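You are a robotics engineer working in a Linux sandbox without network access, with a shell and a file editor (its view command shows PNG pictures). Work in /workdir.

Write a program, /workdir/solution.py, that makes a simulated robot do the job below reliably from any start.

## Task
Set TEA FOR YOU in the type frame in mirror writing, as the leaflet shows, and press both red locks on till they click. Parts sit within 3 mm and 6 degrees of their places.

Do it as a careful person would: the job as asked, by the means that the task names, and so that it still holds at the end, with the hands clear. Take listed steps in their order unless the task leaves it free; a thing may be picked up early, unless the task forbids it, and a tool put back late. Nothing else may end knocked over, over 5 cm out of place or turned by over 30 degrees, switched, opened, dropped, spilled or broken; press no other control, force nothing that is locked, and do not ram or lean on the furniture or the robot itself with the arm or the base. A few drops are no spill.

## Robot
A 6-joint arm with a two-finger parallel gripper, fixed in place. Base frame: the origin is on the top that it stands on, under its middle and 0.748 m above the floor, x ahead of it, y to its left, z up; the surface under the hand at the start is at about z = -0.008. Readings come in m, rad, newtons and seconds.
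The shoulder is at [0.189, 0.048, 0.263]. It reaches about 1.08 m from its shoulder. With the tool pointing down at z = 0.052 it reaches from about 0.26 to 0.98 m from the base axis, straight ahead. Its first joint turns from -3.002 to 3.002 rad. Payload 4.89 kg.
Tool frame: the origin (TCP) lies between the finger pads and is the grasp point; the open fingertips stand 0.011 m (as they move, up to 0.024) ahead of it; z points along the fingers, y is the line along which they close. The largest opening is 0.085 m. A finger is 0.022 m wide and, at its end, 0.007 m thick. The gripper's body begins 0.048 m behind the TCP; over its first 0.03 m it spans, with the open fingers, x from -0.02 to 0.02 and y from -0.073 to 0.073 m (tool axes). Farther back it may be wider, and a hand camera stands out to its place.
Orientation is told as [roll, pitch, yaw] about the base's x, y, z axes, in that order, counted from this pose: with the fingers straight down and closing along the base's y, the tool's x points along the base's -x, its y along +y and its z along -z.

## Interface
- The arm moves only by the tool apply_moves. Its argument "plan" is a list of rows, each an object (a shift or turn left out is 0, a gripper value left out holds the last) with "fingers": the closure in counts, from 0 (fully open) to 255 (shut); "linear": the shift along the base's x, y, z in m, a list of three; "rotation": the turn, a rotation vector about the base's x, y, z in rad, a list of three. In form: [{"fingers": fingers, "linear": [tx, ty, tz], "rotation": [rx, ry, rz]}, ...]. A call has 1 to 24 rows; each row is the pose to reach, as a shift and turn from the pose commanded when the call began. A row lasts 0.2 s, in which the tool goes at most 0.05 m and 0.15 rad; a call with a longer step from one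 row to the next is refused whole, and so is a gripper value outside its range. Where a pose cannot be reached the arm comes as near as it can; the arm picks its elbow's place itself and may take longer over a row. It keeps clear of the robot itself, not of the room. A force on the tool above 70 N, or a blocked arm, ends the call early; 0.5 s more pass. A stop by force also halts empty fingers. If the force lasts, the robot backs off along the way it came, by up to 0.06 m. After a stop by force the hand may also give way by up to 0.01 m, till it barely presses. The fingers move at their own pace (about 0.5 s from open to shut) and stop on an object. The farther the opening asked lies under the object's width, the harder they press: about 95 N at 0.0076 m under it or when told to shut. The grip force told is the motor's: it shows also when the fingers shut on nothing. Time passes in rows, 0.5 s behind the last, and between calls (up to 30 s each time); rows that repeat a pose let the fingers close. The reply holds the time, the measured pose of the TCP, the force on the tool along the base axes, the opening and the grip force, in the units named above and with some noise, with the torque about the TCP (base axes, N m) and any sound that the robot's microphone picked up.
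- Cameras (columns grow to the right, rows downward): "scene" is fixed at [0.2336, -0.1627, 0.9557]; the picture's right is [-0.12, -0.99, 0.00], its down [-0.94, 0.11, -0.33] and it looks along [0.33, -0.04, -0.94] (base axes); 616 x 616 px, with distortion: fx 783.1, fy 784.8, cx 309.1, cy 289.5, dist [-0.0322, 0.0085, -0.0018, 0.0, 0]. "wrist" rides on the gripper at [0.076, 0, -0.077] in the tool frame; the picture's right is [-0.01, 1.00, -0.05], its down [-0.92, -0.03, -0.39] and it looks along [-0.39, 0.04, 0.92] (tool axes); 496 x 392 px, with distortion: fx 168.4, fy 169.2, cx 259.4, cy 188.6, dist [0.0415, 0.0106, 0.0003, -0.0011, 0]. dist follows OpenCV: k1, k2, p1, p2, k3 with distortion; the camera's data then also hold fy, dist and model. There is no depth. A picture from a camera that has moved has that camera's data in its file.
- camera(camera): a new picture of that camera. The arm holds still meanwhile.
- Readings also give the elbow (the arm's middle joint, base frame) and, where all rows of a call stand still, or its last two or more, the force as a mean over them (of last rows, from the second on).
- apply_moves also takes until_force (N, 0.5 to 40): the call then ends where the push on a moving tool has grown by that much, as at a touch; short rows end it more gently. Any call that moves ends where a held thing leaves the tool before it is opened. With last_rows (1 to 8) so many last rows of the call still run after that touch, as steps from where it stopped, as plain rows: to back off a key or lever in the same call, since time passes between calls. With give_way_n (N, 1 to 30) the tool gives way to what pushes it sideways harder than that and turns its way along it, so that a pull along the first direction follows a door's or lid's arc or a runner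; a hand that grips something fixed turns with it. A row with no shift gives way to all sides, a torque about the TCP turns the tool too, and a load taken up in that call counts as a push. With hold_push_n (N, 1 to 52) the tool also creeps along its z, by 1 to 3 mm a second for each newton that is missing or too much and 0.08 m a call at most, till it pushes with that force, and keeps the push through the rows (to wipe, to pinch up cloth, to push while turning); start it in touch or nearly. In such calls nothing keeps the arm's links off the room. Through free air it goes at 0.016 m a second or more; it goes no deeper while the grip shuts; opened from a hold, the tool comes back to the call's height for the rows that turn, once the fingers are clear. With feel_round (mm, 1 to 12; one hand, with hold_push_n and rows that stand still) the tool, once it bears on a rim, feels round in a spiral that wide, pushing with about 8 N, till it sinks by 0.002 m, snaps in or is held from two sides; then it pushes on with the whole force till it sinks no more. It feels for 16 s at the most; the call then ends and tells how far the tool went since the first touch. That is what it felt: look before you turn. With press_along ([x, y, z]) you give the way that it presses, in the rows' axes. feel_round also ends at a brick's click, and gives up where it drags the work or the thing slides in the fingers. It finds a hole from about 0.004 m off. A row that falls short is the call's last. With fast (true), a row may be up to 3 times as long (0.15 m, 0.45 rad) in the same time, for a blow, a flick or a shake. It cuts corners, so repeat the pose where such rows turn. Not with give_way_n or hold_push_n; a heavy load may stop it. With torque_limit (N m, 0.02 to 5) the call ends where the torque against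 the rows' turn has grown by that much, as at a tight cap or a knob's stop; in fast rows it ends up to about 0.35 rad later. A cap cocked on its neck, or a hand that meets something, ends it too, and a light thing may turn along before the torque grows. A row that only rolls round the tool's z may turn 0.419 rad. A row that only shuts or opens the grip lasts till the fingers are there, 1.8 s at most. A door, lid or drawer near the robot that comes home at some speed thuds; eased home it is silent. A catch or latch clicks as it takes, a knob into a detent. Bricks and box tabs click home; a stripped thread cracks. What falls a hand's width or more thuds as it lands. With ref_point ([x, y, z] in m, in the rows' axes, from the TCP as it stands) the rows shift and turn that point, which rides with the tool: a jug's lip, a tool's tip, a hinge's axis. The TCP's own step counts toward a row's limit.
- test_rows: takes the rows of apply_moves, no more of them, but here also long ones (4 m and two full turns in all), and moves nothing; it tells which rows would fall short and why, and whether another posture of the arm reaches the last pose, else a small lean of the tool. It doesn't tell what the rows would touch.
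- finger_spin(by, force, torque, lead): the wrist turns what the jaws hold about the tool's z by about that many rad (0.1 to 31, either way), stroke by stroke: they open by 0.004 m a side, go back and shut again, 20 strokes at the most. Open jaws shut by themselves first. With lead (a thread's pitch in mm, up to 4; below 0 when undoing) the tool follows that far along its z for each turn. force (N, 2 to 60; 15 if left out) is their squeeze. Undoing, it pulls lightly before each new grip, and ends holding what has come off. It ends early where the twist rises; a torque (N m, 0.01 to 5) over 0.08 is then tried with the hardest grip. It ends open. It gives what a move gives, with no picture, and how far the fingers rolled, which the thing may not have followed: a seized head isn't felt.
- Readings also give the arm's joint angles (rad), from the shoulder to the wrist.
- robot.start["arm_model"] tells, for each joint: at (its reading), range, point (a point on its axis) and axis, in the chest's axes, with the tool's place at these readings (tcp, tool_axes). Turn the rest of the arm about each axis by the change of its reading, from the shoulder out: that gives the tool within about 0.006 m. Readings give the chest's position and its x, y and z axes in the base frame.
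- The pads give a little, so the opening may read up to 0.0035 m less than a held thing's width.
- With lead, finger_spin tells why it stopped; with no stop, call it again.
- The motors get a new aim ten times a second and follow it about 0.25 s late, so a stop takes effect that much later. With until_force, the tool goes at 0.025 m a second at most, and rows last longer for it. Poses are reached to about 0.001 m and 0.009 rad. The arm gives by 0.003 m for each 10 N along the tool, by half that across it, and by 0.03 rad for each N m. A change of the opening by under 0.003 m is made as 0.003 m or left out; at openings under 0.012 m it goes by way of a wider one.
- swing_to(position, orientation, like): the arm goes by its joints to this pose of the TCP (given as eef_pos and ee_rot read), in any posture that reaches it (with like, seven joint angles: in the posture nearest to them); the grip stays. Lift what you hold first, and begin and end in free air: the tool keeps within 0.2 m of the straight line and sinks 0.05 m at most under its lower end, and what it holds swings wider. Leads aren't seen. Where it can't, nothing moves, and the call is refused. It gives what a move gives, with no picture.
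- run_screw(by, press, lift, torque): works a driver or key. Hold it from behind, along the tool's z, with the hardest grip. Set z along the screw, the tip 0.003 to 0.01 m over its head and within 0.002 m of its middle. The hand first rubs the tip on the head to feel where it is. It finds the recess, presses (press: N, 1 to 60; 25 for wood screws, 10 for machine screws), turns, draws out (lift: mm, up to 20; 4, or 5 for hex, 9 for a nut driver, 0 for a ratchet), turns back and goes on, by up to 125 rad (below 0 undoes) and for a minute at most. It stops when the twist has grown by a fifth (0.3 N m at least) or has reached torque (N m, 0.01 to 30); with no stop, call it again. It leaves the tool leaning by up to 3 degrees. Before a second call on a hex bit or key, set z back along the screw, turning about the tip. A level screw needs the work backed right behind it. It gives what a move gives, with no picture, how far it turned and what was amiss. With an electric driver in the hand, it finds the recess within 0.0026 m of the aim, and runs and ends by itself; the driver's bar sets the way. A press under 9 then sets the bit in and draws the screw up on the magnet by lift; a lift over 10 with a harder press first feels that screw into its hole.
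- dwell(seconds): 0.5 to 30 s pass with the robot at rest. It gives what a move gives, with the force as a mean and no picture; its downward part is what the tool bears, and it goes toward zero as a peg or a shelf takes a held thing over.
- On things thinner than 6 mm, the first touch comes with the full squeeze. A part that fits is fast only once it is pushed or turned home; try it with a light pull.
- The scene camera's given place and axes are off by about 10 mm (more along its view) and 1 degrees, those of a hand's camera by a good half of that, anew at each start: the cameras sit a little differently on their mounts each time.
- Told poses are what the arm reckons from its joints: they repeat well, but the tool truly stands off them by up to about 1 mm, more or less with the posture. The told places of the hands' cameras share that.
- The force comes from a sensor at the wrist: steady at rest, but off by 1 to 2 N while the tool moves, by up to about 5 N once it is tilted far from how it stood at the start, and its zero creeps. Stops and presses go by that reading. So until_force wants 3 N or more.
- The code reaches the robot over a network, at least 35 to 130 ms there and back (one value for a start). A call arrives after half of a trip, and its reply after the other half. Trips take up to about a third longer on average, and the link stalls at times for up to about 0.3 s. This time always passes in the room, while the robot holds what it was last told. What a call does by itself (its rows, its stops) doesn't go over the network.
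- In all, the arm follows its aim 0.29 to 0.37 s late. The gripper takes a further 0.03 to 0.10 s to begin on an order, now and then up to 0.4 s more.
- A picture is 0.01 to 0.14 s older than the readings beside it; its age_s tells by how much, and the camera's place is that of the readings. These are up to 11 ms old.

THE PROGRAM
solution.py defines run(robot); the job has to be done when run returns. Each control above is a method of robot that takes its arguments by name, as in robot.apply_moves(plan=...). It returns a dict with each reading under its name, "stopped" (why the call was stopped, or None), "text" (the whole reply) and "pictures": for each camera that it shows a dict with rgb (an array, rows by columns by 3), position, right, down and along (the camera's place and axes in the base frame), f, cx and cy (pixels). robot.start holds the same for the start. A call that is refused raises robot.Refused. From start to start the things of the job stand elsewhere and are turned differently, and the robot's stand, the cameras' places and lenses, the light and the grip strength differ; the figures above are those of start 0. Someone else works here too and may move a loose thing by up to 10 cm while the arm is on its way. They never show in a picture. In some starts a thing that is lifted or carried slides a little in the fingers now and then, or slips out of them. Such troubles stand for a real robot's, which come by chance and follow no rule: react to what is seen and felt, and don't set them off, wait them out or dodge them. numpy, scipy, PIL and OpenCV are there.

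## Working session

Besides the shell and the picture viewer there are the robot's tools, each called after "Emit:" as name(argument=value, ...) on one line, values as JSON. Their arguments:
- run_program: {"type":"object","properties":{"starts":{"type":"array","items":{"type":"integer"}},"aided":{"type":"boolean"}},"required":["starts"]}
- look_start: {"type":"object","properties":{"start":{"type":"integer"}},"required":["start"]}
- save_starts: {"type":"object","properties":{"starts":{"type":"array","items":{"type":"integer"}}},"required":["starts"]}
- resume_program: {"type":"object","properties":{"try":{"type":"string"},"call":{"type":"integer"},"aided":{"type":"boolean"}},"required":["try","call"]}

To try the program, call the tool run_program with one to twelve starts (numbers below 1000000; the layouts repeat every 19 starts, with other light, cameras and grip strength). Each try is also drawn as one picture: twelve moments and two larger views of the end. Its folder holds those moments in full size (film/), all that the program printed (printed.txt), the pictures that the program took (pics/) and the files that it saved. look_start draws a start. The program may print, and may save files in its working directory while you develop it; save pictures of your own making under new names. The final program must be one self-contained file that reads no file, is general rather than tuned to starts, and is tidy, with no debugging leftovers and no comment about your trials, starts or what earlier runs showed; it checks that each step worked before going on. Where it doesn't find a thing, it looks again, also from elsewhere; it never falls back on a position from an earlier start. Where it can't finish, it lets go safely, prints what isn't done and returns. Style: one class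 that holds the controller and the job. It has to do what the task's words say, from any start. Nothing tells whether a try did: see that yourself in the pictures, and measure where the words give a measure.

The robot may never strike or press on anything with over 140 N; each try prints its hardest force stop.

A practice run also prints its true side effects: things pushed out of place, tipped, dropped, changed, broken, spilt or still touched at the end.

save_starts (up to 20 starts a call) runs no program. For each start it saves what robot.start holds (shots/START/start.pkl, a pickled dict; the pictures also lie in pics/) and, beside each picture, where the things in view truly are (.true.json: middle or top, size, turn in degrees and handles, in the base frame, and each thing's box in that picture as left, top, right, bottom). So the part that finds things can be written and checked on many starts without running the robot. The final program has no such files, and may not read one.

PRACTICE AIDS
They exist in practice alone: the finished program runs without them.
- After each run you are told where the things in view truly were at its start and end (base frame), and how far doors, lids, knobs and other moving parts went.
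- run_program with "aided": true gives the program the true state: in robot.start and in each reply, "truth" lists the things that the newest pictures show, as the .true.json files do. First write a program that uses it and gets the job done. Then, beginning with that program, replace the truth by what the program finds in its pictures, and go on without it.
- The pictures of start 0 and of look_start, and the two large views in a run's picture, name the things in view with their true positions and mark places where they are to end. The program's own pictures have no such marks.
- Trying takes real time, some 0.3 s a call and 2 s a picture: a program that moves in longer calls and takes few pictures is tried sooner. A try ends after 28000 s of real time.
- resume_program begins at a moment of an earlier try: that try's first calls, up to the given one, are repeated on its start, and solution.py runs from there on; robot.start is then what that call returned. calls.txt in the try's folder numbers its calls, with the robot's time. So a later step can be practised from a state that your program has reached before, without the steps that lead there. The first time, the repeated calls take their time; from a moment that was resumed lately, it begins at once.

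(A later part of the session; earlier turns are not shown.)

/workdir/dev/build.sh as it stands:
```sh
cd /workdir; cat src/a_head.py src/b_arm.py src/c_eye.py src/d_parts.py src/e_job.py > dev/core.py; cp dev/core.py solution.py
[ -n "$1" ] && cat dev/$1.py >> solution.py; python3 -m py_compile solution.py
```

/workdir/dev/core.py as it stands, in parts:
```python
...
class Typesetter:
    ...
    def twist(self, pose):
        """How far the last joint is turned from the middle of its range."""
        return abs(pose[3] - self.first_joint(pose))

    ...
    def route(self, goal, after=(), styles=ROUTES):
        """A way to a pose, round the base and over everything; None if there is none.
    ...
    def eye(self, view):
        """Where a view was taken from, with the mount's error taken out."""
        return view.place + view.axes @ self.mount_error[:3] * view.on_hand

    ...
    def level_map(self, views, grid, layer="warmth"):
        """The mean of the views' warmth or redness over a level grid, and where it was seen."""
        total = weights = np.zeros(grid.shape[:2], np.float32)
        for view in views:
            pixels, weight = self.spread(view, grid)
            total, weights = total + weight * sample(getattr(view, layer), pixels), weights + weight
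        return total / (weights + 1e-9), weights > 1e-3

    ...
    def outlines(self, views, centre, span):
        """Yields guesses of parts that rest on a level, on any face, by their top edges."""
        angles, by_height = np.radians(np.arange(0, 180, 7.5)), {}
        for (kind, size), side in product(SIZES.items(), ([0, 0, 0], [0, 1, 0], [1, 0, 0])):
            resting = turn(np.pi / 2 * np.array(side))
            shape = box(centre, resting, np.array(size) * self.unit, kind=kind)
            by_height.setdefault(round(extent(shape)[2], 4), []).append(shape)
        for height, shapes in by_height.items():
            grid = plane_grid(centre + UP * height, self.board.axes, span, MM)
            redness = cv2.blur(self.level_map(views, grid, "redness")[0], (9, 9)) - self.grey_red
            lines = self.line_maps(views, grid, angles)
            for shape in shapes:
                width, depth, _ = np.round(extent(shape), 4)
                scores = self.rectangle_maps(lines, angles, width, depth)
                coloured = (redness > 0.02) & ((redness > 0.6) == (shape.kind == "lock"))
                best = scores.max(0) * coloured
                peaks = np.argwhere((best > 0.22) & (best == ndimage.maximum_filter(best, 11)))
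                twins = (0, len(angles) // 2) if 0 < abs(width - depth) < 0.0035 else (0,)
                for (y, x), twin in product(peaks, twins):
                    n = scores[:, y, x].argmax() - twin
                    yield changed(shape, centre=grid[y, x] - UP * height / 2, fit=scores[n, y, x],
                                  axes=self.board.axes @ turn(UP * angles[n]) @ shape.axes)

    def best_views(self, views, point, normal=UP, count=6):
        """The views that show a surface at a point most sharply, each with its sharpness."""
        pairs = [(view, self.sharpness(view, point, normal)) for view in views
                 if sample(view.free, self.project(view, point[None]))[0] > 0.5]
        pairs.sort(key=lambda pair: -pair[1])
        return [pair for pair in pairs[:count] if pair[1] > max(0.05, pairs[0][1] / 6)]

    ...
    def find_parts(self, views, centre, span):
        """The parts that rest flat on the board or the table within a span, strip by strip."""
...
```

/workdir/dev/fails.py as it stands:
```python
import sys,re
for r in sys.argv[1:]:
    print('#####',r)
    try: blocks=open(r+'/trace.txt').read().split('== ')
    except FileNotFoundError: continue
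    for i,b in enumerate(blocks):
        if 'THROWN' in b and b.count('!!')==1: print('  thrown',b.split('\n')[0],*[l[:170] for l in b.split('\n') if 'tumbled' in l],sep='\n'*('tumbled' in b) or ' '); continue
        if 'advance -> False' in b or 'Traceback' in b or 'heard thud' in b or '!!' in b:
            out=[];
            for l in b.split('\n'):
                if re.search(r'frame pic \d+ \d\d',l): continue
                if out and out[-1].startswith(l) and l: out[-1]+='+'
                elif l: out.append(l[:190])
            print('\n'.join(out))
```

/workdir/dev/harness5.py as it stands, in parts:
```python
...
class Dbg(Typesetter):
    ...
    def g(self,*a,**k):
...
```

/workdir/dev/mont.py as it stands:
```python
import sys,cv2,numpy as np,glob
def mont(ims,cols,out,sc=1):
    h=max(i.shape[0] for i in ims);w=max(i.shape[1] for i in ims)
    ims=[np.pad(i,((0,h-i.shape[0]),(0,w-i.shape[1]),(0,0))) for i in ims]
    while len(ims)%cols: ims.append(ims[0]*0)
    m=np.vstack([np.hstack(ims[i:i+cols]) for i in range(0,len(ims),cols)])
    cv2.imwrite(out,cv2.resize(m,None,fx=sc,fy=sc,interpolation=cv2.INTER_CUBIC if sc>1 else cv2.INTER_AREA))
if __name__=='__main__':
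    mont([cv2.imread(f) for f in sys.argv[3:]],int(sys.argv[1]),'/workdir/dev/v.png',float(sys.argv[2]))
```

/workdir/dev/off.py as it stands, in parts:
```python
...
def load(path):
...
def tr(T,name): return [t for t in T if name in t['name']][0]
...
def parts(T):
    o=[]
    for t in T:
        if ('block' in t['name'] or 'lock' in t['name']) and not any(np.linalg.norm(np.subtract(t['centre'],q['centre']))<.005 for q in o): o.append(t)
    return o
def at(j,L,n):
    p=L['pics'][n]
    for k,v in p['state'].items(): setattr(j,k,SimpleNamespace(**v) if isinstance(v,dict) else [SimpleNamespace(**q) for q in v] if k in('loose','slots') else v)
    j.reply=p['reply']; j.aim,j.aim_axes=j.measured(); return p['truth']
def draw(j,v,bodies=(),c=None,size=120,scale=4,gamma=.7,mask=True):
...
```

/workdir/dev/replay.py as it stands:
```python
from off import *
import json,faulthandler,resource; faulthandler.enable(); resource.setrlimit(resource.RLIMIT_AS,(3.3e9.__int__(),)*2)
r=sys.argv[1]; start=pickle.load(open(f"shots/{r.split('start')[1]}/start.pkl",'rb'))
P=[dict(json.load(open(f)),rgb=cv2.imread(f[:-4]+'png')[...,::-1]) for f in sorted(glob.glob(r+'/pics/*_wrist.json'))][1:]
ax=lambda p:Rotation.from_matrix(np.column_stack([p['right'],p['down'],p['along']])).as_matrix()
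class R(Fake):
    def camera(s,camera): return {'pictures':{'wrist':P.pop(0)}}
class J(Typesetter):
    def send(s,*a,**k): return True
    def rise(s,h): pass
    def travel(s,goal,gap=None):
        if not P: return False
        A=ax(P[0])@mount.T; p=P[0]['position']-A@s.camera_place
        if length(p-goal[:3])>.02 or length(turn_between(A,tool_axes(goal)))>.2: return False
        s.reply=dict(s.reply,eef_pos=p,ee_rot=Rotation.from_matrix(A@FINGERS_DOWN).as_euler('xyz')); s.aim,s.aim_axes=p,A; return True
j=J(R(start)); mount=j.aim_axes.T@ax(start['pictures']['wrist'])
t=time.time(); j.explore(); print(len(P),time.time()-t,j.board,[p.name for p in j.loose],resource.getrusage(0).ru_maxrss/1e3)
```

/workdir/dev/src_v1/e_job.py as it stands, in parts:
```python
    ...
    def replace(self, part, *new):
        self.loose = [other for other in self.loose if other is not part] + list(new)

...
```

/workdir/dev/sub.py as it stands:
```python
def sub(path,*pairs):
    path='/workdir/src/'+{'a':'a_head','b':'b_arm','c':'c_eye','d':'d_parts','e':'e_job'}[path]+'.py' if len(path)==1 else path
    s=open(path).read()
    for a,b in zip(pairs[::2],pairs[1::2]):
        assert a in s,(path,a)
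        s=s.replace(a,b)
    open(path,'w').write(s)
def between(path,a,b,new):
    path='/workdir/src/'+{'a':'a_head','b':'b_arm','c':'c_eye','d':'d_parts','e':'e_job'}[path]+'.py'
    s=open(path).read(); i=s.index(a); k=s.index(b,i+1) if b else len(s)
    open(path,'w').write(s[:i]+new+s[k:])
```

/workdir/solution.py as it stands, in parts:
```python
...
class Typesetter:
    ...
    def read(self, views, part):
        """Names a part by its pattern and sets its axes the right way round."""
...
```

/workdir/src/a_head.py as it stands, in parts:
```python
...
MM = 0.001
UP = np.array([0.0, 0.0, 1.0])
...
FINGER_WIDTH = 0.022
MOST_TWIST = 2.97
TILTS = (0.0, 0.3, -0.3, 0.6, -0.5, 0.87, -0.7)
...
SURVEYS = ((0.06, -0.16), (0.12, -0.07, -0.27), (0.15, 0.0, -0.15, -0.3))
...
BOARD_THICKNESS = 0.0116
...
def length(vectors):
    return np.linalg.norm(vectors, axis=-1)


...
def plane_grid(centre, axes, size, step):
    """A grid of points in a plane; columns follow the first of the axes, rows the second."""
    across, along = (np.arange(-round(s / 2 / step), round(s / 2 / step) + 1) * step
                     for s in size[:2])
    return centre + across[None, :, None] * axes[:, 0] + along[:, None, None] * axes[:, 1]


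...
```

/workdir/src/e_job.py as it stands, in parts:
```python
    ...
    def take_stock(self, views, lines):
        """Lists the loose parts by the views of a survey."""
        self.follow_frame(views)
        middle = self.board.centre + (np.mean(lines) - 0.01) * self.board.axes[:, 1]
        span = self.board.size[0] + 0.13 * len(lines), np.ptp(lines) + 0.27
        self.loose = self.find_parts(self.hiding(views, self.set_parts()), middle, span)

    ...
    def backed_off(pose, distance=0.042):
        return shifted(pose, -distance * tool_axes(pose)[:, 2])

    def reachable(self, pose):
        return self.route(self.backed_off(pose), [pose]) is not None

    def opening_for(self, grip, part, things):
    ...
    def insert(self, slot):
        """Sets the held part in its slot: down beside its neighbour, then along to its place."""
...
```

```bash
cd /workdir && python3 dev/fails.py runs/024_start{950,960,966,955,965} | cut -c1-200; sh dev/build.sh
```

```text
##### runs/024_start950
t161.6 call 118 advance <E>
   choose pic 23 -> [E [ 440.8 -243.    14.2] yaw24 up[0.0, 0.0, 1.0] f0.89 m0.95 s2.74] 
     confirm pic 24 -> !! None TRUE letter e block off [ 20.  -60.6   1.8] dyaw 1 tilt 0
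     confirm pic 28 -> !! None TRUE letter e block off [ 20.  -60.6   1.8] dyaw 1 tilt 0
   pick -> False
   advance -> False
  STOCK pic 38 T:2.8 O:2.8 Y:2.7 F:2.7 P:2.6 leaf:2.6 L:2.6 O:2.5 U:2.5 R:2.5 E:2.0 lock~:1.8 lock~:1.8 space:1.7 missing {}
##### runs/024_start960
t134.5 call 99 advance <A>
   choose pic 20 -> [A [ 220.4 -383.    13.3] yaw-193 up[0.0, 0.0, 1.0] f0.85 m0.93 s2.67] 
     confirm pic 21 -> !! None TRUE letter f block off [43.1  1.9  0.7] dyaw -64 tilt 0
     confirm pic 25 -> !! None TRUE letter f block off [43.1  1.9  0.7] dyaw -64 tilt 0
   pick -> False
   advance -> False
  STOCK pic 35 leaf:2.9 F:2.8 A:2.8 E:2.7 Y:2.7 T:2.6 P:2.6 O:2.6 L:2.5 R:2.5 O:2.4 lock~:1.8 lock~:1.8 space:1.7 missing {'letter': 1}
   find_tumbled pic 39 -> None 
   find_tumbled pic 43 -> None 
   find_tumbled pic 47 -> None 
t401.2 call 305 advance <U>
   choose pic 59 -> None 
   advance -> False
  STOCK pic 69 F:2.8 Y:2.7 P:2.6 R:2.5 L:2.5 O:2.5 O:2.4 lock~:1.7 lock~:1.7 space:1.7 missing {'letter': 1}
   find_tumbled pic 73 -> None 
   find_tumbled pic 77 -> None 
   find_tumbled pic 81 -> None 
t529.4 call 399 advance <U>
   choose pic 81 -> None 
   advance -> False
  STOCK pic 99 Y:2.8 F:2.7 O:2.7 L:2.7 R:2.6 O:2.5 P:2.5 U:2.4 lock~:1.8 space:1.8 lock~:1.8 missing {}
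##### runs/024_start966
t322.3 call 250 advance <space>
   inspect pic 43 -> [space [ 293.6 -320.5   17.8] yaw-150 up[0.0, 0.0, 1.0] f0.87 m0.00 s1.64] TRUE space block off [0.7 0.1 0.2] dyaw 1 tilt 0
   choose pic 43 -> [space [ 293.6 -320.5   17.8] yaw-150 up[0.0, 0.0, 1.0] f0.87 m0.00 s1.64] 
     confirm pic 44 -> fit 0.89 moved [-0.3  0.3  0. ] TRUE space block off [0.6 0.5 0.2] dyaw 2 tilt 0
      STOP 351.1 {} stopped in row 3: the held thing left the tool; the commanded pose is now the measured one | heard None F [-0.5, -0.2, 0.1] gap 0.016
   pick -> False
   advance -> False
  STOCK pic 54 O:2.7 F:2.7 R:2.6 P:2.5 L:2.4 lock~:1.8 lock~:1.8 space:1.7 missing {}
t453.3 call 344 advance <R>
   choose pic 59 -> [R [ 274.8 -395.1   19.7] yaw-259 up[-0.0, -0.0, 1.0] f0.76 m0.93 s2.55] 
     confirm pic 60 -> fit 0.94 moved [-0.2  0.1  0. ] TRUE letter r block off [0.1 0.6 1.3] dyaw 1 tilt 0
     frame pic 61 1 fit 0.68 moved [ 1.  -1.8] 0.3 true off [-0.6  0.1]
     inhand TRUE letter r block off [-0.4 -0.5  1.4] dyaw -0 tilt 0
     frame pic 64 3 fit 0.83 moved [ 0.2 -1.7] 0.5 true off [0.2 0.1]
     frame pic 64 3 fit 0.82 moved [ 0.2 -1.7] 0.5 true off [0.2 0.1]
   travel -> False [ 382.6 -416.1   81.5  103.8    0. ]
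   hover -> None
   insert -> False
   advance -> False
  STOCK pic 74 O:2.7 F:2.7 R:2.7 L:2.5 P:2.5 lock~:1.8 lock~:1.7 missing {}
##### runs/024_start955
t72.4 call 80 advance <leaf>
   choose pic 17 -> [leaf [ 203.1 -307.1   14.9] yaw-2 up[0.0, 0.0, 1.0] f0.95 m0.95 s2.91] 
     confirm pic 18 -> !! None TRUE letter f block off [-76.4  36.6   0.1] dyaw 12 tilt 0
     confirm pic 22 -> !! None TRUE letter f block off [-76.4  36.6   0.1] dyaw 12 tilt 0
   pick -> False
   advance -> False
  STOCK pic 32 leaf:2.8 leaf:2.8 P:2.8 E:2.8 Y:2.8 F:2.7 O:2.7 T:2.7 R:2.6 U:2.5 O:2.5 A:2.3 lock~:1.8 lock~:1.8 space:1.7 space~:1.3 missing {}
##### runs/024_start965
t461.9 call 340 advance <R>
   choose pic 55 -> [R [311.9 712.8  21.5] yaw-136 up[-0.0, -0.0, 1.0] f0.84 m0.94 s2.65] 
     confirm pic 56 -> !! None TRUE letter r block off [44.4 59.6  0.5] dyaw 0 tilt 0
     confirm pic 60 -> !! None TRUE letter r block off [44.4 59.6  0.5] dyaw 0 tilt 0
   pick -> False
   advance -> False
  STOCK pic 70 P:2.8 R:2.6 F:2.6 L:2.4 lock~:1.8 lock~:1.8 ?letter~:1.4 missing {}
t858.0 call 643 advance <lock>
   choose pic 100 -> [lock [101.7 621.1  21. ] yaw81 up[-0.0, -0.0, 1.0] f0.97 m1.00 s1.88] 
     confirm pic 101 -> !! None TRUE red lock off [-5.1 -0.1  0. ] dyaw 0 tilt 0
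     confirm pic 105 -> !! None TRUE red lock off [-5.1 -0.1  0. ] dyaw 0 tilt 0
   pick -> False
   advance -> False
  STOCK pic 115 P:2.7 L:2.6 lock:1.8 missing {}
```

```bash
cd /workdir && cat > dev/e28.py <<'E'
from off import *
R=[]; ims=[]
for r in sorted(glob.glob('runs/02[124]_start*/log.pkl')):
    j,V,T,L=load(r[:-8]); groups=[]
    for n,p in enumerate(L['pics']):
        if 'survey' in p['why']:
            if groups and groups[-1][-1]==n-1: groups[-1].append(n)
            else: groups.append([n])
    for ns in groups[:1]:
        at(j,L,ns[-1]+1); views=[V[n] for n in ns]
        for t in parts(sum((L['pics'][n]['truth'] for n in ns),[])):
            c=np.array(t['centre'])
            if c[2]>j.board_z+.003: continue
            G=[g for g in j.outlines(views,np.r_[c[:2],j.board_z-BOARD_THICKNESS],(.08,.08)) if length(g.centre-c)<.003 and g.kind=='letter']
            red=np.mean(j.level_map(views,plane_grid(c+UP*.01,np.eye(3),(.009,.009),MM),'redness')[0])-j.grey_red
            s=max([g.fit for g in G],default=0); R.append((round(float(s),2),round(float(red),2),r[14:-8],t['name'][7],((c-j.board.centre)@j.board.axes)[:2].round(2).tolist()))
            if s==0: ims.append(np.hstack([draw(j,v,[],c,50,4,1) for v,_ in (j.best_views(views,c)*4)[:4]]))
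R.sort(); print(len(R),np.percentile([x[0] for x in R],[10,25,50]),min(x[1] for x in R)); print(R[:14])
cv2.imwrite('dev/v.png',np.vstack(ims[:6]))
E
python3 dev/e28.py
```

```text
55 [0.41 0.46 0.54] 0.1
[(0.0, 0.16, '960', 'u', [-0.03, -0.18]), (0.0, 0.19, '968', 'u', [0.3, -0.17]), (0.0, 0.2, '36', 't', [-0.33, -0.03]), (0.36, 0.16, '967', 't', [-0.33, -0.04]), (0.36, 0.17, '966', 'a', [0.01, -0.18]), (0.41, 0.13, '13', 'a', [-0.07, -0.2]), (0.41, 0.16, '30', 'u', [0.3, -0.18]), (0.42, 0.17, '964', 'o', [-0.08, -0.2]), (0.45, 0.11, '24', 'a', [-0.02, -0.16]), (0.46, 0.12, '14', 'a', [0.01, -0.17]), (0.46, 0.12, '964', 'a', [0.01, -0.17]), (0.46, 0.13, '28', 'a', [-0.11, -0.2]), (0.46, 0.14, '1', 'o', [0.11, -0.19]), (0.46, 0.14, '16', 'a', [0.01, -0.18])]
```

View /workdir/dev/v.png

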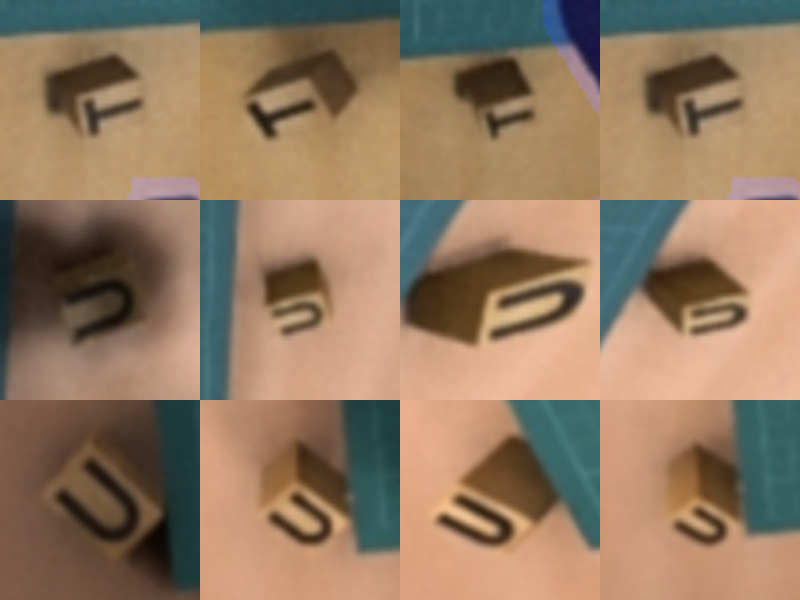

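```bash
cd /workdir && cat > dev/e29.py <<'E'
from off import *
for r,name in (('024_start960',' u '),('024_start968',' u '),('022_start36',' t ')):
    j,V,T,L=load('runs/'+r); groups=[]
    for n,p in enumerate(L['pics']):
        if 'survey' in p['why']:
            if groups and groups[-1][-1]==n-1: groups[-1].append(n)
            else: groups.append([n])
    for ns in groups[:3]:
        at(j,L,ns[-1]+1); views=[V[n] for n in ns]; t=tr(sum((L['pics'][n]['truth'] for n in ns),[]),name); c=np.array(t['centre'])
        P=j.find_parts(views,c,(.04,.08)); print(r,[(p.name,round(float(p.score),2),round(float(length(p.centre-c))*1e3,1)) for p in P])
E
for w in 11 5 3; do sh dev/build.sh; sed -i "s/maximum_filter(best, 11)/maximum_filter(best, $w)/" dev/core.py; echo w $w; python3 dev/e29.py; python3 dev/replay.py runs/022_start29 2>&1 | cut -c1-20 | head -1; done; sh dev/build.sh
```

```text
w 11
024_start960 []
024_start960 []
024_start960 []
024_start968 [('U', 2.46, 2.3)]
022_start36 []
022_start36 []
022_start36 [('T', 2.28, 2.0)]
8 25.683159112930298
w 5
024_start960 []
024_start960 []
024_start960 [('U', 1.44, 1.7)]
024_start968 [('U', 2.46, 2.3)]
022_start36 []
022_start36 []
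022_start36 [('T', 2.28, 2.0)]
8 29.237763166427612
w 3
024_start960 [('U', 1.92, 1.6)]
024_start960 [('U', 1.34, 1.9)]
024_start960 [('U', 2.13, 1.6)]
024_start968 [('U', 2.46, 2.3)]
022_start36 [('T', 2.07, 1.9)]
022_start36 []
022_start36 [('T', 2.28, 2.0)]
8 31.013822555541992
```

```bash
cd /workdir && python3 - <<'E'
import sys; sys.path.insert(0,'/workdir/dev')
from sub import *
sub('d','maximum_filter(best, 11)','maximum_filter(best, 3)')
sub('e','''        return self.route(self.backed_off(pose), [pose]) is not None
''','''        """Whether the arm gets to a pose, with some twist to spare for corrections."""
        return self.twist(pose) < MOST_TWIST - 0.06 and bool(self.route(self.backed_off(pose), [pose]))
''','''        return self.twist(pose) < MOST_TWIST - 0.06 and bool(self.route(self.backed_off(pose), [pose]))
''','''        return (self.twist(pose) < MOST_TWIST - 0.06
                and self.route(self.backed_off(pose), [pose]) is not None)
''')
sub('a','MOST_TWIST = 2.97','MOST_TWIST = 2.99')
E
sh dev/build.sh; cat > dev/e30.py <<'E'
from off import *
cv2.setNumThreads(1)
def want(p): return {'le':p['name'].split()[1].upper(),'re':'lock','sp':'space'}[p['name'][:2]].replace('BLOCK','leaf')
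for r in sys.argv[1:]:
    j,V,T,L=load(r); n=sum('explore' in p['why'] for p in L['pics']); at(j,L,n); V=V[:n]; T=sum((p['truth'] for p in L['pics'][:n]),[]); o=[]
    t=time.time(); j.take_stock(V,SURVEYS[0]); P=j.loose; t=time.time()-t
    for p in parts(T):
        near=[g for g in P if length(g.centre[:2]-p['centre'][:2])<.006]
        if not near: o.append(want(p)+' MISSING'); continue
        g=near[0]; P=[q for q in P if q is not g]; d=length(g.centre[:2]-p['centre'][:2])*1e3
        if want(p)!=g.name or d>2.3 or abs(np.cos(np.radians(p['tilt']))-g.axes[2,2])>.3: o.append(f"{want(p)}={g.name}/{g.kind} {g.score:.2f}/{g.match:.2f} d{d:.1f} tilt {p['tilt']} {g.axes[2,2]:.0f}")
    print(r[5:],round(t),' | '.join(o),'FALSE',[(g.kind,round(float(g.score),2)) for g in P])
E
ls -d runs/024_start* runs/022_start{20,21,22,23,24,26,28,30,34,36} | xargs -P2 -n1 python3 dev/e30.py
```

```text
022_start20 36  FALSE []
022_start21 37  FALSE []
022_start22 35  FALSE []
022_start23 36 O=O/letter 2.11/0.93 d2.4 tilt 0 1 FALSE []
022_start26 35  FALSE []
022_start24 37  FALSE [('space', 1.3)]
022_start28 34  FALSE []
022_start30 34  FALSE []
022_start34 36 A=None/letter 1.50/0.55 d0.8 tilt 90 -0 | O=None/letter 1.57/0.55 d0.6 tilt 90 -0 FALSE []
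022_start36 36  FALSE []
024_start950 38  FALSE []
024_start955 39  FALSE [('space', 1.2)]
024_start956 37 R=None/letter 1.41/0.55 d1.0 tilt 90 0 FALSE []
024_start958 37  FALSE []
024_start960 40  FALSE []
024_start962 40  FALSE []
024_start964 34  FALSE []
024_start963 39  FALSE []
024_start965 36 A=None/letter 1.53/0.53 d1.0 tilt 90 -0 | O=None/letter 1.36/0.55 d1.1 tilt 90 -0 FALSE []
024_start966 36  FALSE []
024_start967 37  FALSE []
024_start968 37  FALSE []
```

```bash
cd /workdir && sh dev/build.sh && wc -l solution.py && awk 'length>100' solution.py | head && tail -30 solution.py && python3 -c "import ast;ast.parse(open('solution.py').read())" && grep -n "open(\|truth\|imwrite\|pickle" solution.py
```

```text
1526 solution.py
            elif not self.unfinished(slots):
                self.check_slots(self.frame_views(), slots)

    def explore(self):
        """Finds the frame, the board, the leaflet and the parts."""
        views = self.find_frame()
        self.measure_board(views)
        self.measure_leaflet(views)
        survey = self.survey(SURVEYS[0])
        self.adjust_to_edges(views + survey, (2.5, 2, 1.5, 1.5))
        self.measure_board(views + survey)
        self.measure_leaflet(views + survey)
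        self.take_stock(views + survey, SURVEYS[0])
        self.kit = self.present()

    def run(self):
        try:
            self.explore()
            self.finish([slot for slot in self.slots if slot.kind != "lock"])
            self.finish(self.slots)
        except (RuntimeError, self.robot.Refused) as reason:
            print(f"Stopped: {reason}.")
        finally:
            self.lay_aside()
        missing = ", ".join(slot.name for slot in self.unfinished(self.slots))
        print(f"Not done: {missing}." if missing else "The type is set; both locks have clicked.")


def run(robot):
    Typesetter(robot).run()
```

```bash
cd /workdir && sed -n 1,420p solution.py
```

```text
"""Sets TEA FOR YOU in a type frame, in mirror writing, and presses both red locks on.

The wrist camera is calibrated on the frame and then surveys the table. Each part is looked at
from close by, stood up or moved into the open if need be, felt into its channel and checked there.
"""
from collections import Counter
from itertools import islice, permutations, product
from types import SimpleNamespace

import cv2
import numpy as np
from scipy import ndimage
from scipy.spatial.transform import Rotation

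MM = 0.001
UP = np.array([0.0, 0.0, 1.0])
FINGERS_DOWN = np.diag([-1.0, 1.0, -1.0])
ON_THE_LEVEL = np.eye(6)[[0, 1, 5]]
FULL_GAP = 0.0852
FINGER_WIDTH = 0.022
MOST_TWIST = 2.99
TILTS = (0.0, 0.3, -0.3, 0.6, -0.5, 0.87, -0.7)
BASE_PLATE = ((0.03, -0.045, 0.078), np.eye(3), (0.255, 0.35, 0.036))
CAMERA_POLE_HEADING = -1.35

# Ways through the air: least height, bulge away from the base, share of the tilt taken out.
ROUTES = ((0.08, 0.0, 0.0), (0.13, 0.04, 1.0), (0.22, 0.1, 1.0))
# Close looks: slant from straight above, distance, tilt of the hand, turn from the side asked for.
LOOKS = ((0.75, 0.15, -0.3, 0.0), (0.6, 0.16, 0.0, 0.0), (0.6, 0.16, 0.0, 0.5),
         (0.6, 0.16, 0.0, -0.5), (0.55, 0.23, 0.0, 0.0))
# Surveys: how far behind the board's middle the camera passes.
SURVEYS = ((0.06, -0.16), (0.12, -0.07, -0.27), (0.15, 0.0, -0.15, -0.3))
# Openings, the widest first: play round the part, more room wanted outside the fingers.
OPENINGS = ((0.016, 0.0025), (0.008, 0.001), (0.005, 0.0))
# Grips, the surest first: depth under the part's top, shift across the fingers.
HOLDS = ((0.014, 0.0), (0.01, 0.0), (0.01, 0.007), (0.01, -0.007), (0.007, 0.0),
         (0.007, 0.007), (0.007, -0.007), (0.005, 0.0), (0.005, 0.007), (0.005, -0.007))

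# The kit in its own units (about a millimetre each); the true unit is measured on the frame.
# Axes: x along a row toward the pegs, y away from the label, z out of the printing face.
FRAME = np.array([178.0, 98.0, 16.0])
CHANNEL = np.array([145.0, 25.0, 8.0])
LABEL = (0.0, -41.7, 50.4, 8.6)
PEG_X = 64.0
SIZES = {"letter": (18.0, 24.0, 22.0), "leaf": (36.3, 24.0, 22.0),
         "space": (18.0, 24.0, 18.0), "lock": (16.0, 24.0, 20.9)}
RELIEF = 1.05
ROUNDING = 0.5
LETTERS = "AEFLOPRTUY"
EITHER_WAY = ("O", "leaf", "space", "lock")
HALF_TURNS = ((1, 1, 1), (-1, -1, 1), (1, -1, -1), (-1, 1, -1))

# The leaflet's rows: their y in the frame and their blocks from left to right.
ROWS = ((22.5, ("leaf", "A", "E", "T", "leaf")),
        (-22.5, ("U", "O", "Y", "space", "R", "O", "F")))

# The surroundings, in metres and radians.
BOARD_THICKNESS = 0.0116
LEAFLET_WIDTH, LEAFLET_LENGTH, LEAFLET_LEAN = 0.42, 0.297, 0.47


def turn(vector):
    """The matrix of a rotation vector."""
    return cv2.Rodrigues(np.asarray(vector, float))[0]


def turn_between(first, second):
    """The rotation vector that takes one set of axes to another."""
    return Rotation.from_matrix(second @ first.T).as_rotvec()


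def wrap(angle):
    return (angle + np.pi) % (2 * np.pi) - np.pi


def heading(vector):
    return np.arctan2(vector[1], vector[0])


def length(vectors):
    return np.linalg.norm(vectors, axis=-1)


def tool_axes(pose):
    """A pose is (x, y, z, yaw, tilt); a positive tilt about the closing line lifts the camera."""
    return turn(UP * pose[3]) @ turn([0.0, pose[4], 0.0]) @ FINGERS_DOWN


def shifted(pose, shift):
    return np.r_[pose[:3] + shift, pose[3:]]


def fingertip(gap):
    """How far the fingertips stand ahead of the TCP: the fingers swing on an arc."""
    return 0.0243 - 0.057 + np.sqrt(0.057 ** 2 - (gap / 2 - 0.0055) ** 2)


def box(centre, axes, size, **more):
    return SimpleNamespace(centre=np.array(centre, float), axes=axes, size=np.array(size, float),
                           **more)


def changed(record, **changes):
    return SimpleNamespace(**{**vars(record), **changes})


def in_tool(body, place, axes):
    """A body as it stands in the axes of the tool."""
    return changed(body, centre=(body.centre - place) @ axes, axes=axes.T @ body.axes)


def in_base(body, place, axes):
    return changed(body, centre=place + axes @ body.centre, axes=axes @ body.axes)


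def extent(body):
    """A box's extents along the axes that it is told in."""
    return np.abs(body.axes) @ body.size


def box_points(body, spacing=np.inf):
    """Points on the surface of a box; by default its corners."""
    counts = np.maximum(np.ceil(body.size / spacing), 1).astype(int) + 1
    grid = np.stack(np.meshgrid(*[np.linspace(-0.5, 0.5, n) for n in counts]), -1).reshape(-1, 3)
    return body.centre + (grid[np.abs(grid).max(1) > 0.499] * body.size) @ body.axes.T


def box_distance(body, points):
    """The distance of points from a box, negative inside."""
    beyond = np.abs((points - body.centre) @ body.axes) - body.size / 2
    return length(np.maximum(beyond, 0)) + np.minimum(beyond.max(-1), 0)


def overlap(body, other):
    """Whether two boxes reach more than 3 mm into each other."""
    inner = changed(body, size=body.size - 0.006)
    return box_distance(other, box_points(inner, 0.004)).min() < 0


def box_edges(size, spacing):
    """Samples of a box's edges: point, direction and the normals of the two faces that meet."""
    unit, samples = np.eye(3), []
    for along, one, other in product(range(3), (-1, 1), (-1, 1)):
        first, second = one * unit[along - 1], other * unit[along - 2]
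        for share in np.linspace(-0.38, 0.38, max(3, round(size[along] / spacing))):
            point = ((first + second) / 2 + share * unit[along]) * size
            samples.append((point, unit[along], first, second))
    return np.array(samples)


def rectangle_edges(x, y, width, depth, z, spacing):
    """Edge samples, as of a box, of a rectangle that faces up."""
    samples = box_edges(np.array([width, depth, 0.0]), spacing)
    samples = samples[samples[:, 2:, 2].max(1) > 0.5]
    samples[:, 0] += (x, y, z)
    samples[:, 2:] = UP
    return samples


def plane_grid(centre, axes, size, step):
    """A grid of points in a plane; columns follow the first of the axes, rows the second."""
    across, along = (np.arange(-round(s / 2 / step), round(s / 2 / step) + 1) * step
                     for s in size[:2])
    return centre + across[None, :, None] * axes[:, 0] + along[:, None, None] * axes[:, 1]


def sample(image, pixels):
    """An image's values at an array of pixel positions; zero outside."""
    rows = pixels.reshape(-1, pixels.shape[-2], 2).astype(np.float32)
    values = cv2.remap(image, rows, None, cv2.INTER_LINEAR)
    return values.reshape(pixels.shape[:-1] + image.shape[2:])


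def solve(residuals, start, soft=np.inf, rounds=3):
    """Least squares by Gauss-Newton; residuals beyond `soft` count less."""
    x, step = np.array(start, float), 1e-5
    for _ in range(rounds):
        now = residuals(x)
        slopes = np.column_stack([residuals(x + step * one) - now for one in np.eye(len(x))])
        weighted = slopes / (1 + (now / soft) ** 2)[:, None]
        x -= step * np.linalg.solve(weighted.T @ slopes + 1e-9 * np.eye(len(x)), weighted.T @ now)
    return x


def detail(image, weights):
    """An image less its smooth part, such as a shadow, as that shows where the weights are."""
    smooth = [ndimage.gaussian_filter(a, 7, mode="constant") for a in (image * weights, weights)]
    return np.float32(image - smooth[0] / (smooth[1] + 1e-6))


def edge_directions(rgb):
    """Per pixel a complex number: an edge's strength, up to 1, at twice the angle that it faces."""
    down, across = np.gradient(np.sqrt(rgb), axis=(0, 1))
    doubled = ((across + 1j * down) ** 2).sum(-1)
    return doubled / (np.abs(doubled) + 0.07)


def draw_patterns():
    """The mirrored printing faces: dark = 1, half a unit a pixel."""
    def bar(x0, x1, y0, y1):
        return [(x0, y0), (x1, y0), (x1, y1), (x0, y1)]

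    def arc(x, y, rx, ry, first=0, last=360):
        angles = np.radians(np.linspace(first, last, 40))
        return list(zip(x + rx * np.cos(angles), y + ry * np.sin(angles)))

    def both_sides(half):
        return half + [(-x, y) for x, y in reversed(half)]

    def blade(x):
        angles = np.linspace(0, 2 * np.pi, 40)
        bulge = 3.9 * np.sign(np.sin(angles)) * np.abs(np.sin(angles)) ** 1.6
        return np.c_[6.8 * np.cos(angles), bulge] @ turn(UP * 0.41)[:2, :2] + (x, 0)

    stem, head, foot = bar(3.3, 6.7, -9.5, 9.5), bar(-6, 6.7, 6.1, 9.5), bar(-6, 6.7, -9.5, -6.1)
    waist = bar(-4, 6.7, -1.7, 1.7)
    bowl = arc(-0.7, 3.7, 5.8, 5.8, 90, 270) + [(6.7, -2.1), (6.7, 9.5)]
    eye = arc(-0.7, 3.7, 2.45, 2.45, 90, 270) + [(3.3, 1.25), (3.3, 6.15)]
    inked_and_cut = {
        "A": ([both_sides([(1.4, 9.5), (7.2, -9.5), (4, -9.5), (2.7, -5.6)])],
              [[(0, 2.6), (1.55, -2.1), (-1.55, -2.1)]]),
        "E": ([stem, head, waist, foot], []),
        "F": ([stem, head, waist], []),
        "L": ([stem, foot], []),
        "O": ([arc(0, 0, 7, 9.55)], [arc(0, 0, 3.6, 6.2)]),
        "P": ([stem, bowl], [eye]),
        "R": ([stem, bowl, [(-6.8, -9.5), (-3.1, -9.5), (1.4, -1.5), (-2.3, -1.5)]], [eye]),
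        "T": ([bar(-6.9, 6.9, 6.1, 9.5), bar(-1.7, 1.7, -9.5, 9.5)], []),
        "U": ([arc(0, -3.2, 6.8, 6.3, 180, 360) + [(6.8, 9.5), (-6.8, 9.5)]],
              [arc(0, -3.2, 3.4, 3, 180, 360) + [(3.4, 10), (-3.4, 10)]]),
        "Y": ([both_sides([(0, 3), (3.6, 9.5), (7.5, 9.5), (1.7, -0.7), (1.7, -9.5)])], []),
        "leaf": ([blade(-9.5), blade(9.5), arc(0, 0, 2.3, 2.3)], []),
    }
    patterns = {}
    for name, layers in inked_and_cut.items():
        shape = np.array([69, 33] if name == "leaf" else [33, 43])
        canvas = np.zeros(shape[::-1] * 8, np.float32)
        for value, outlines in zip((1.0, 0.0), layers):
            for outline in outlines:
                corners = np.round(np.array(outline) * 16 + shape * 4 - 0.5).astype(np.int32)
                cv2.fillPoly(canvas, [corners], value)
        small = cv2.resize(canvas, None, fx=1 / 8, fy=1 / 8, interpolation=cv2.INTER_AREA)
        pattern = detail(cv2.GaussianBlur(small, (0, 0), 1.1), np.ones_like(small))
        patterns[name] = pattern - pattern.mean()
    return patterns


def pattern_likeness(ink, pattern):
    """How well a picture of a face matches a pattern, from 0 to 1; a faint match counts less."""
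    depth = cv2.matchTemplate(ink, pattern, cv2.TM_CCORR) / (pattern ** 2).sum()
    likeness = cv2.matchTemplate(ink, pattern, cv2.TM_CCOEFF_NORMED)
    return (likeness * np.clip(depth / 0.2, 0, 1)).max()


def socket_likeness(dark):
    """How much a lock's face varies in its middle against the rest, from 0 to 1."""
    marks = detail(dark - np.median(dark, 0), np.ones_like(dark))
    radius = length(plane_grid(0, np.eye(3), np.array(dark.shape[::-1]) - 1, 1)) / 2
    inner, outer = (np.sqrt(np.mean(marks[zone] ** 2)) for zone in (radius < 3.3, radius > 4.5))
    return min(1.0, inner / (outer + 0.004) / 2.3)


def rated(part, outline):
    """A part with a score made up of its outline's strength, its edges' fit and its print."""
    printed = max(0.0, part.match - 0.6) * (part.kind != "lock")
    return changed(part, score=outline + part.fit + 3 * printed, inspected=False)


def list_slots():
    """The places in the frame in the leaflet's order: the two rows, then the locks."""
    places = []
    for y, names in ROWS:
        left = -CHANNEL[0] / 2 + 0.8
        for name in names:
            kind = name if name in SIZES else "letter"
            places.append((name, kind, left + SIZES[kind][0] / 2, y))
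            left += SIZES[kind][0]
    places += [("lock", "lock", PEG_X, y) for y, _ in ROWS]
    return [SimpleNamespace(name=name, kind=kind, x=x, y=y, filled=False, clicked=False,
                            steps=0, setbacks=0)
            for name, kind, x, y in places]


class Typesetter:
    """The arm's controller, its sight and the job."""

    def __init__(self, robot):
        self.robot = robot
        self.reply = robot.start
        self.aim, self.aim_axes = self.measured()
        wrist = robot.start["pictures"]["wrist"]
        self.camera_place = (np.array(wrist["position"]) - self.aim) @ self.aim_axes
        self.patterns = draw_patterns()
        self.mount_error, self.unit, self.board_z = np.zeros(6), 0.96 * MM, 0.005
        self.frame = self.board = self.leaflet = None
        self.grey = self.grey_red = 0.0
        self.loose, self.kit = [], Counter()
        self.slots = list_slots()
        self.held, self.clicks = None, 0

    # ------------------------------------------------------------------ the arm

    def measured(self):
        """The TCP's place and the tool's axes, as last read."""
        axes = Rotation.from_euler("xyz", self.reply["ee_rot"]).as_matrix() @ FINGERS_DOWN
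        return np.array(self.reply["eef_pos"], float), axes

    @staticmethod
    def first_joint(pose):
        """The angle of the first joint at a pose."""
        wrist = pose[:2] - 0.242 * tool_axes(pose)[:2, 2] - (0.06, 0.0)
        return heading(wrist) - np.arcsin(min(1.0, 0.134 / length(wrist)))

    def pose_at(self, place, yaw, tilt=0.0):
        """A pose with its yaw counted so that the last joint stays within its range."""
        middle = self.first_joint(np.r_[place, yaw, tilt])
        return np.r_[place, middle + wrap(yaw - middle), tilt]

    def twist(self, pose):
        """How far the last joint is turned from the middle of its range."""
        return abs(pose[3] - self.first_joint(pose))

    def pose(self):
        """The commanded pose."""
        yaw = heading(self.aim_axes[:, 1]) - np.pi / 2
        return self.pose_at(self.aim, yaw, np.arcsin(self.aim_axes[2, 0]))

    def row(self, pose):
        """A pose as a row of a plan; a turn of more than half a circle keeps its direction."""
        rotation = turn_between(self.aim_axes, tool_axes(pose))
        if abs(pose[3] - self.pose()[3] - rotation[2]) > np.pi:
            rotation *= 1 - 2 * np.pi / length(rotation)
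        return {"linear": (pose[:3] - self.aim).tolist(), "rotation": rotation.tolist()}

    def send(self, rows, gap=None, **options):
        """Runs rows and listens for clicks; tells whether they all ran."""
        if gap is not None:
            counts = int(np.clip(round(255 * (1 - gap / FULL_GAP)), 0, 255))
            rows = [dict(row, fingers=counts) for row in rows]
        self.reply = self.robot.apply_moves(plan=rows, **options)
        self.clicks += any(word in str(self.reply.get("heard")) for word in ("snap", "click"))
        return not self.reply["stopped"] and "out of reach" not in self.reply["text"]

    @staticmethod
    def steps_along(way, step):
        """Cuts a way through several poses into steps short enough for rows."""
        poses = []
        for first, last in zip(way, way[1:]):
            change = last - first
            count = int(np.ceil(max(length(change[:3]) / step, length(change[3:]) / 0.135)))
            poses += [first + change * (n + 1) / count for n in range(count)]
        return poses or [way[-1]]

    def move(self, way, gap=None, step=0.04, **options):
        """Goes through the poses of a way; tells whether it got to the end."""
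        poses = self.steps_along([self.pose(), *way], step)
        for first in range(0, len(poses), 24):
            batch = poses[first:first + 24]
            arrived = self.send([self.row(pose) for pose in batch], gap, **options)
            place, axes = self.measured()
            if arrived:
                # The commanded pose is not told: a share of each miss keeps its tally true.
                goal, goal_axes = batch[-1][:3], tool_axes(batch[-1])
                share = 0.2 if length(place - goal) < 2 * MM else 0.8
                self.aim = goal + share * (place - goal)
                self.aim_axes = turn(share * turn_between(goal_axes, axes)) @ goal_axes
            else:
                self.aim, self.aim_axes = place, axes
                return False
        return True

    def shift(self, by, **options):
        return self.move([shifted(self.pose(), by)], **options)

    def rise(self, height):
        """Lifts the hand; where a joint is at its end, it heads for an easier posture instead."""
        if not self.shift(UP * height):
            pose = self.pose()
            easy = np.r_[pose[:2] * 0.56 / length(pose[:2]), 0.3, self.first_joint(pose), 0.0]
            self.move([pose + 0.2 * (easy - pose)])

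    def set_gap(self, gap):
        """Opens or shuts the fingers; gives the opening that they reach."""
        self.send([{}] * 2, gap)
        return self.reply["finger_gap"]

    def push(self, force, **options):
        """Pushes along the fingers with a force, feeling round if asked to."""
        self.send([{}] * 6, hold_push_n=force, **options)
        self.aim, self.aim_axes = self.measured()

    def hand(self, gap):
        """The hand as boxes in the tool's axes, the finger pads first."""
        inner, tip = gap / 2, fingertip(gap)
        fingers = [(0.011, inner, inner + 0.0075, tip - 0.038, tip),
                   (0.008, inner, inner + 0.012, tip - 0.038, tip - 0.013),
                   (0.018, inner, inner + 0.032, tip - 0.06, tip - 0.038),
                   (0.02, 0.008, 0.073, -0.09, tip - 0.056)]
        boxes = [((0, side * (y0 + y1) / 2, (z0 + z1) / 2), (2 * x, y1 - y0, z1 - z0))
                 for (x, y0, y1, z0, z1), side in product(fingers, (-1, 1))]
        boxes += [((0, 0, -0.075), (0.04, 0.08, 0.054)),
                  ((0, 0, -0.15), (0.08, 0.086, 0.1)),
                  ((-0.043, 0, -0.106), (0.026, 0.04, 0.042)),
                  (self.camera_place + (0.003, 0, -0.021), (0.042, 0.04, 0.04))]
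        return [box(centre, np.eye(3), size) for centre, size in boxes]

    def wrist_joints(self, pose):
        """Points along the wrist and the end of the forearm, which are 0.1 m thick."""
        along, angle = tool_axes(pose)[:, 2], self.first_joint(pose)
        side = np.array([-np.sin(angle), np.cos(angle), 0.0])
        outward = np.cross(along, side) / length(np.cross(along, side))
        third = pose[:3] - 0.242 * along
        second = third - 0.1 * outward
        first = second - 0.127 * side
        return np.array([third - 0.015 * along, (third + second) / 2, second - 0.015 * outward,
                         (second + first) / 2, first - 0.015 * side,
                         first + 0.05 * UP - 0.06 * np.cross(side, UP)])

    def clearance(self, poses, gap, things=()):
        """How near the hand and wrist come to the table, the leaflet, the walls or the things."""
```

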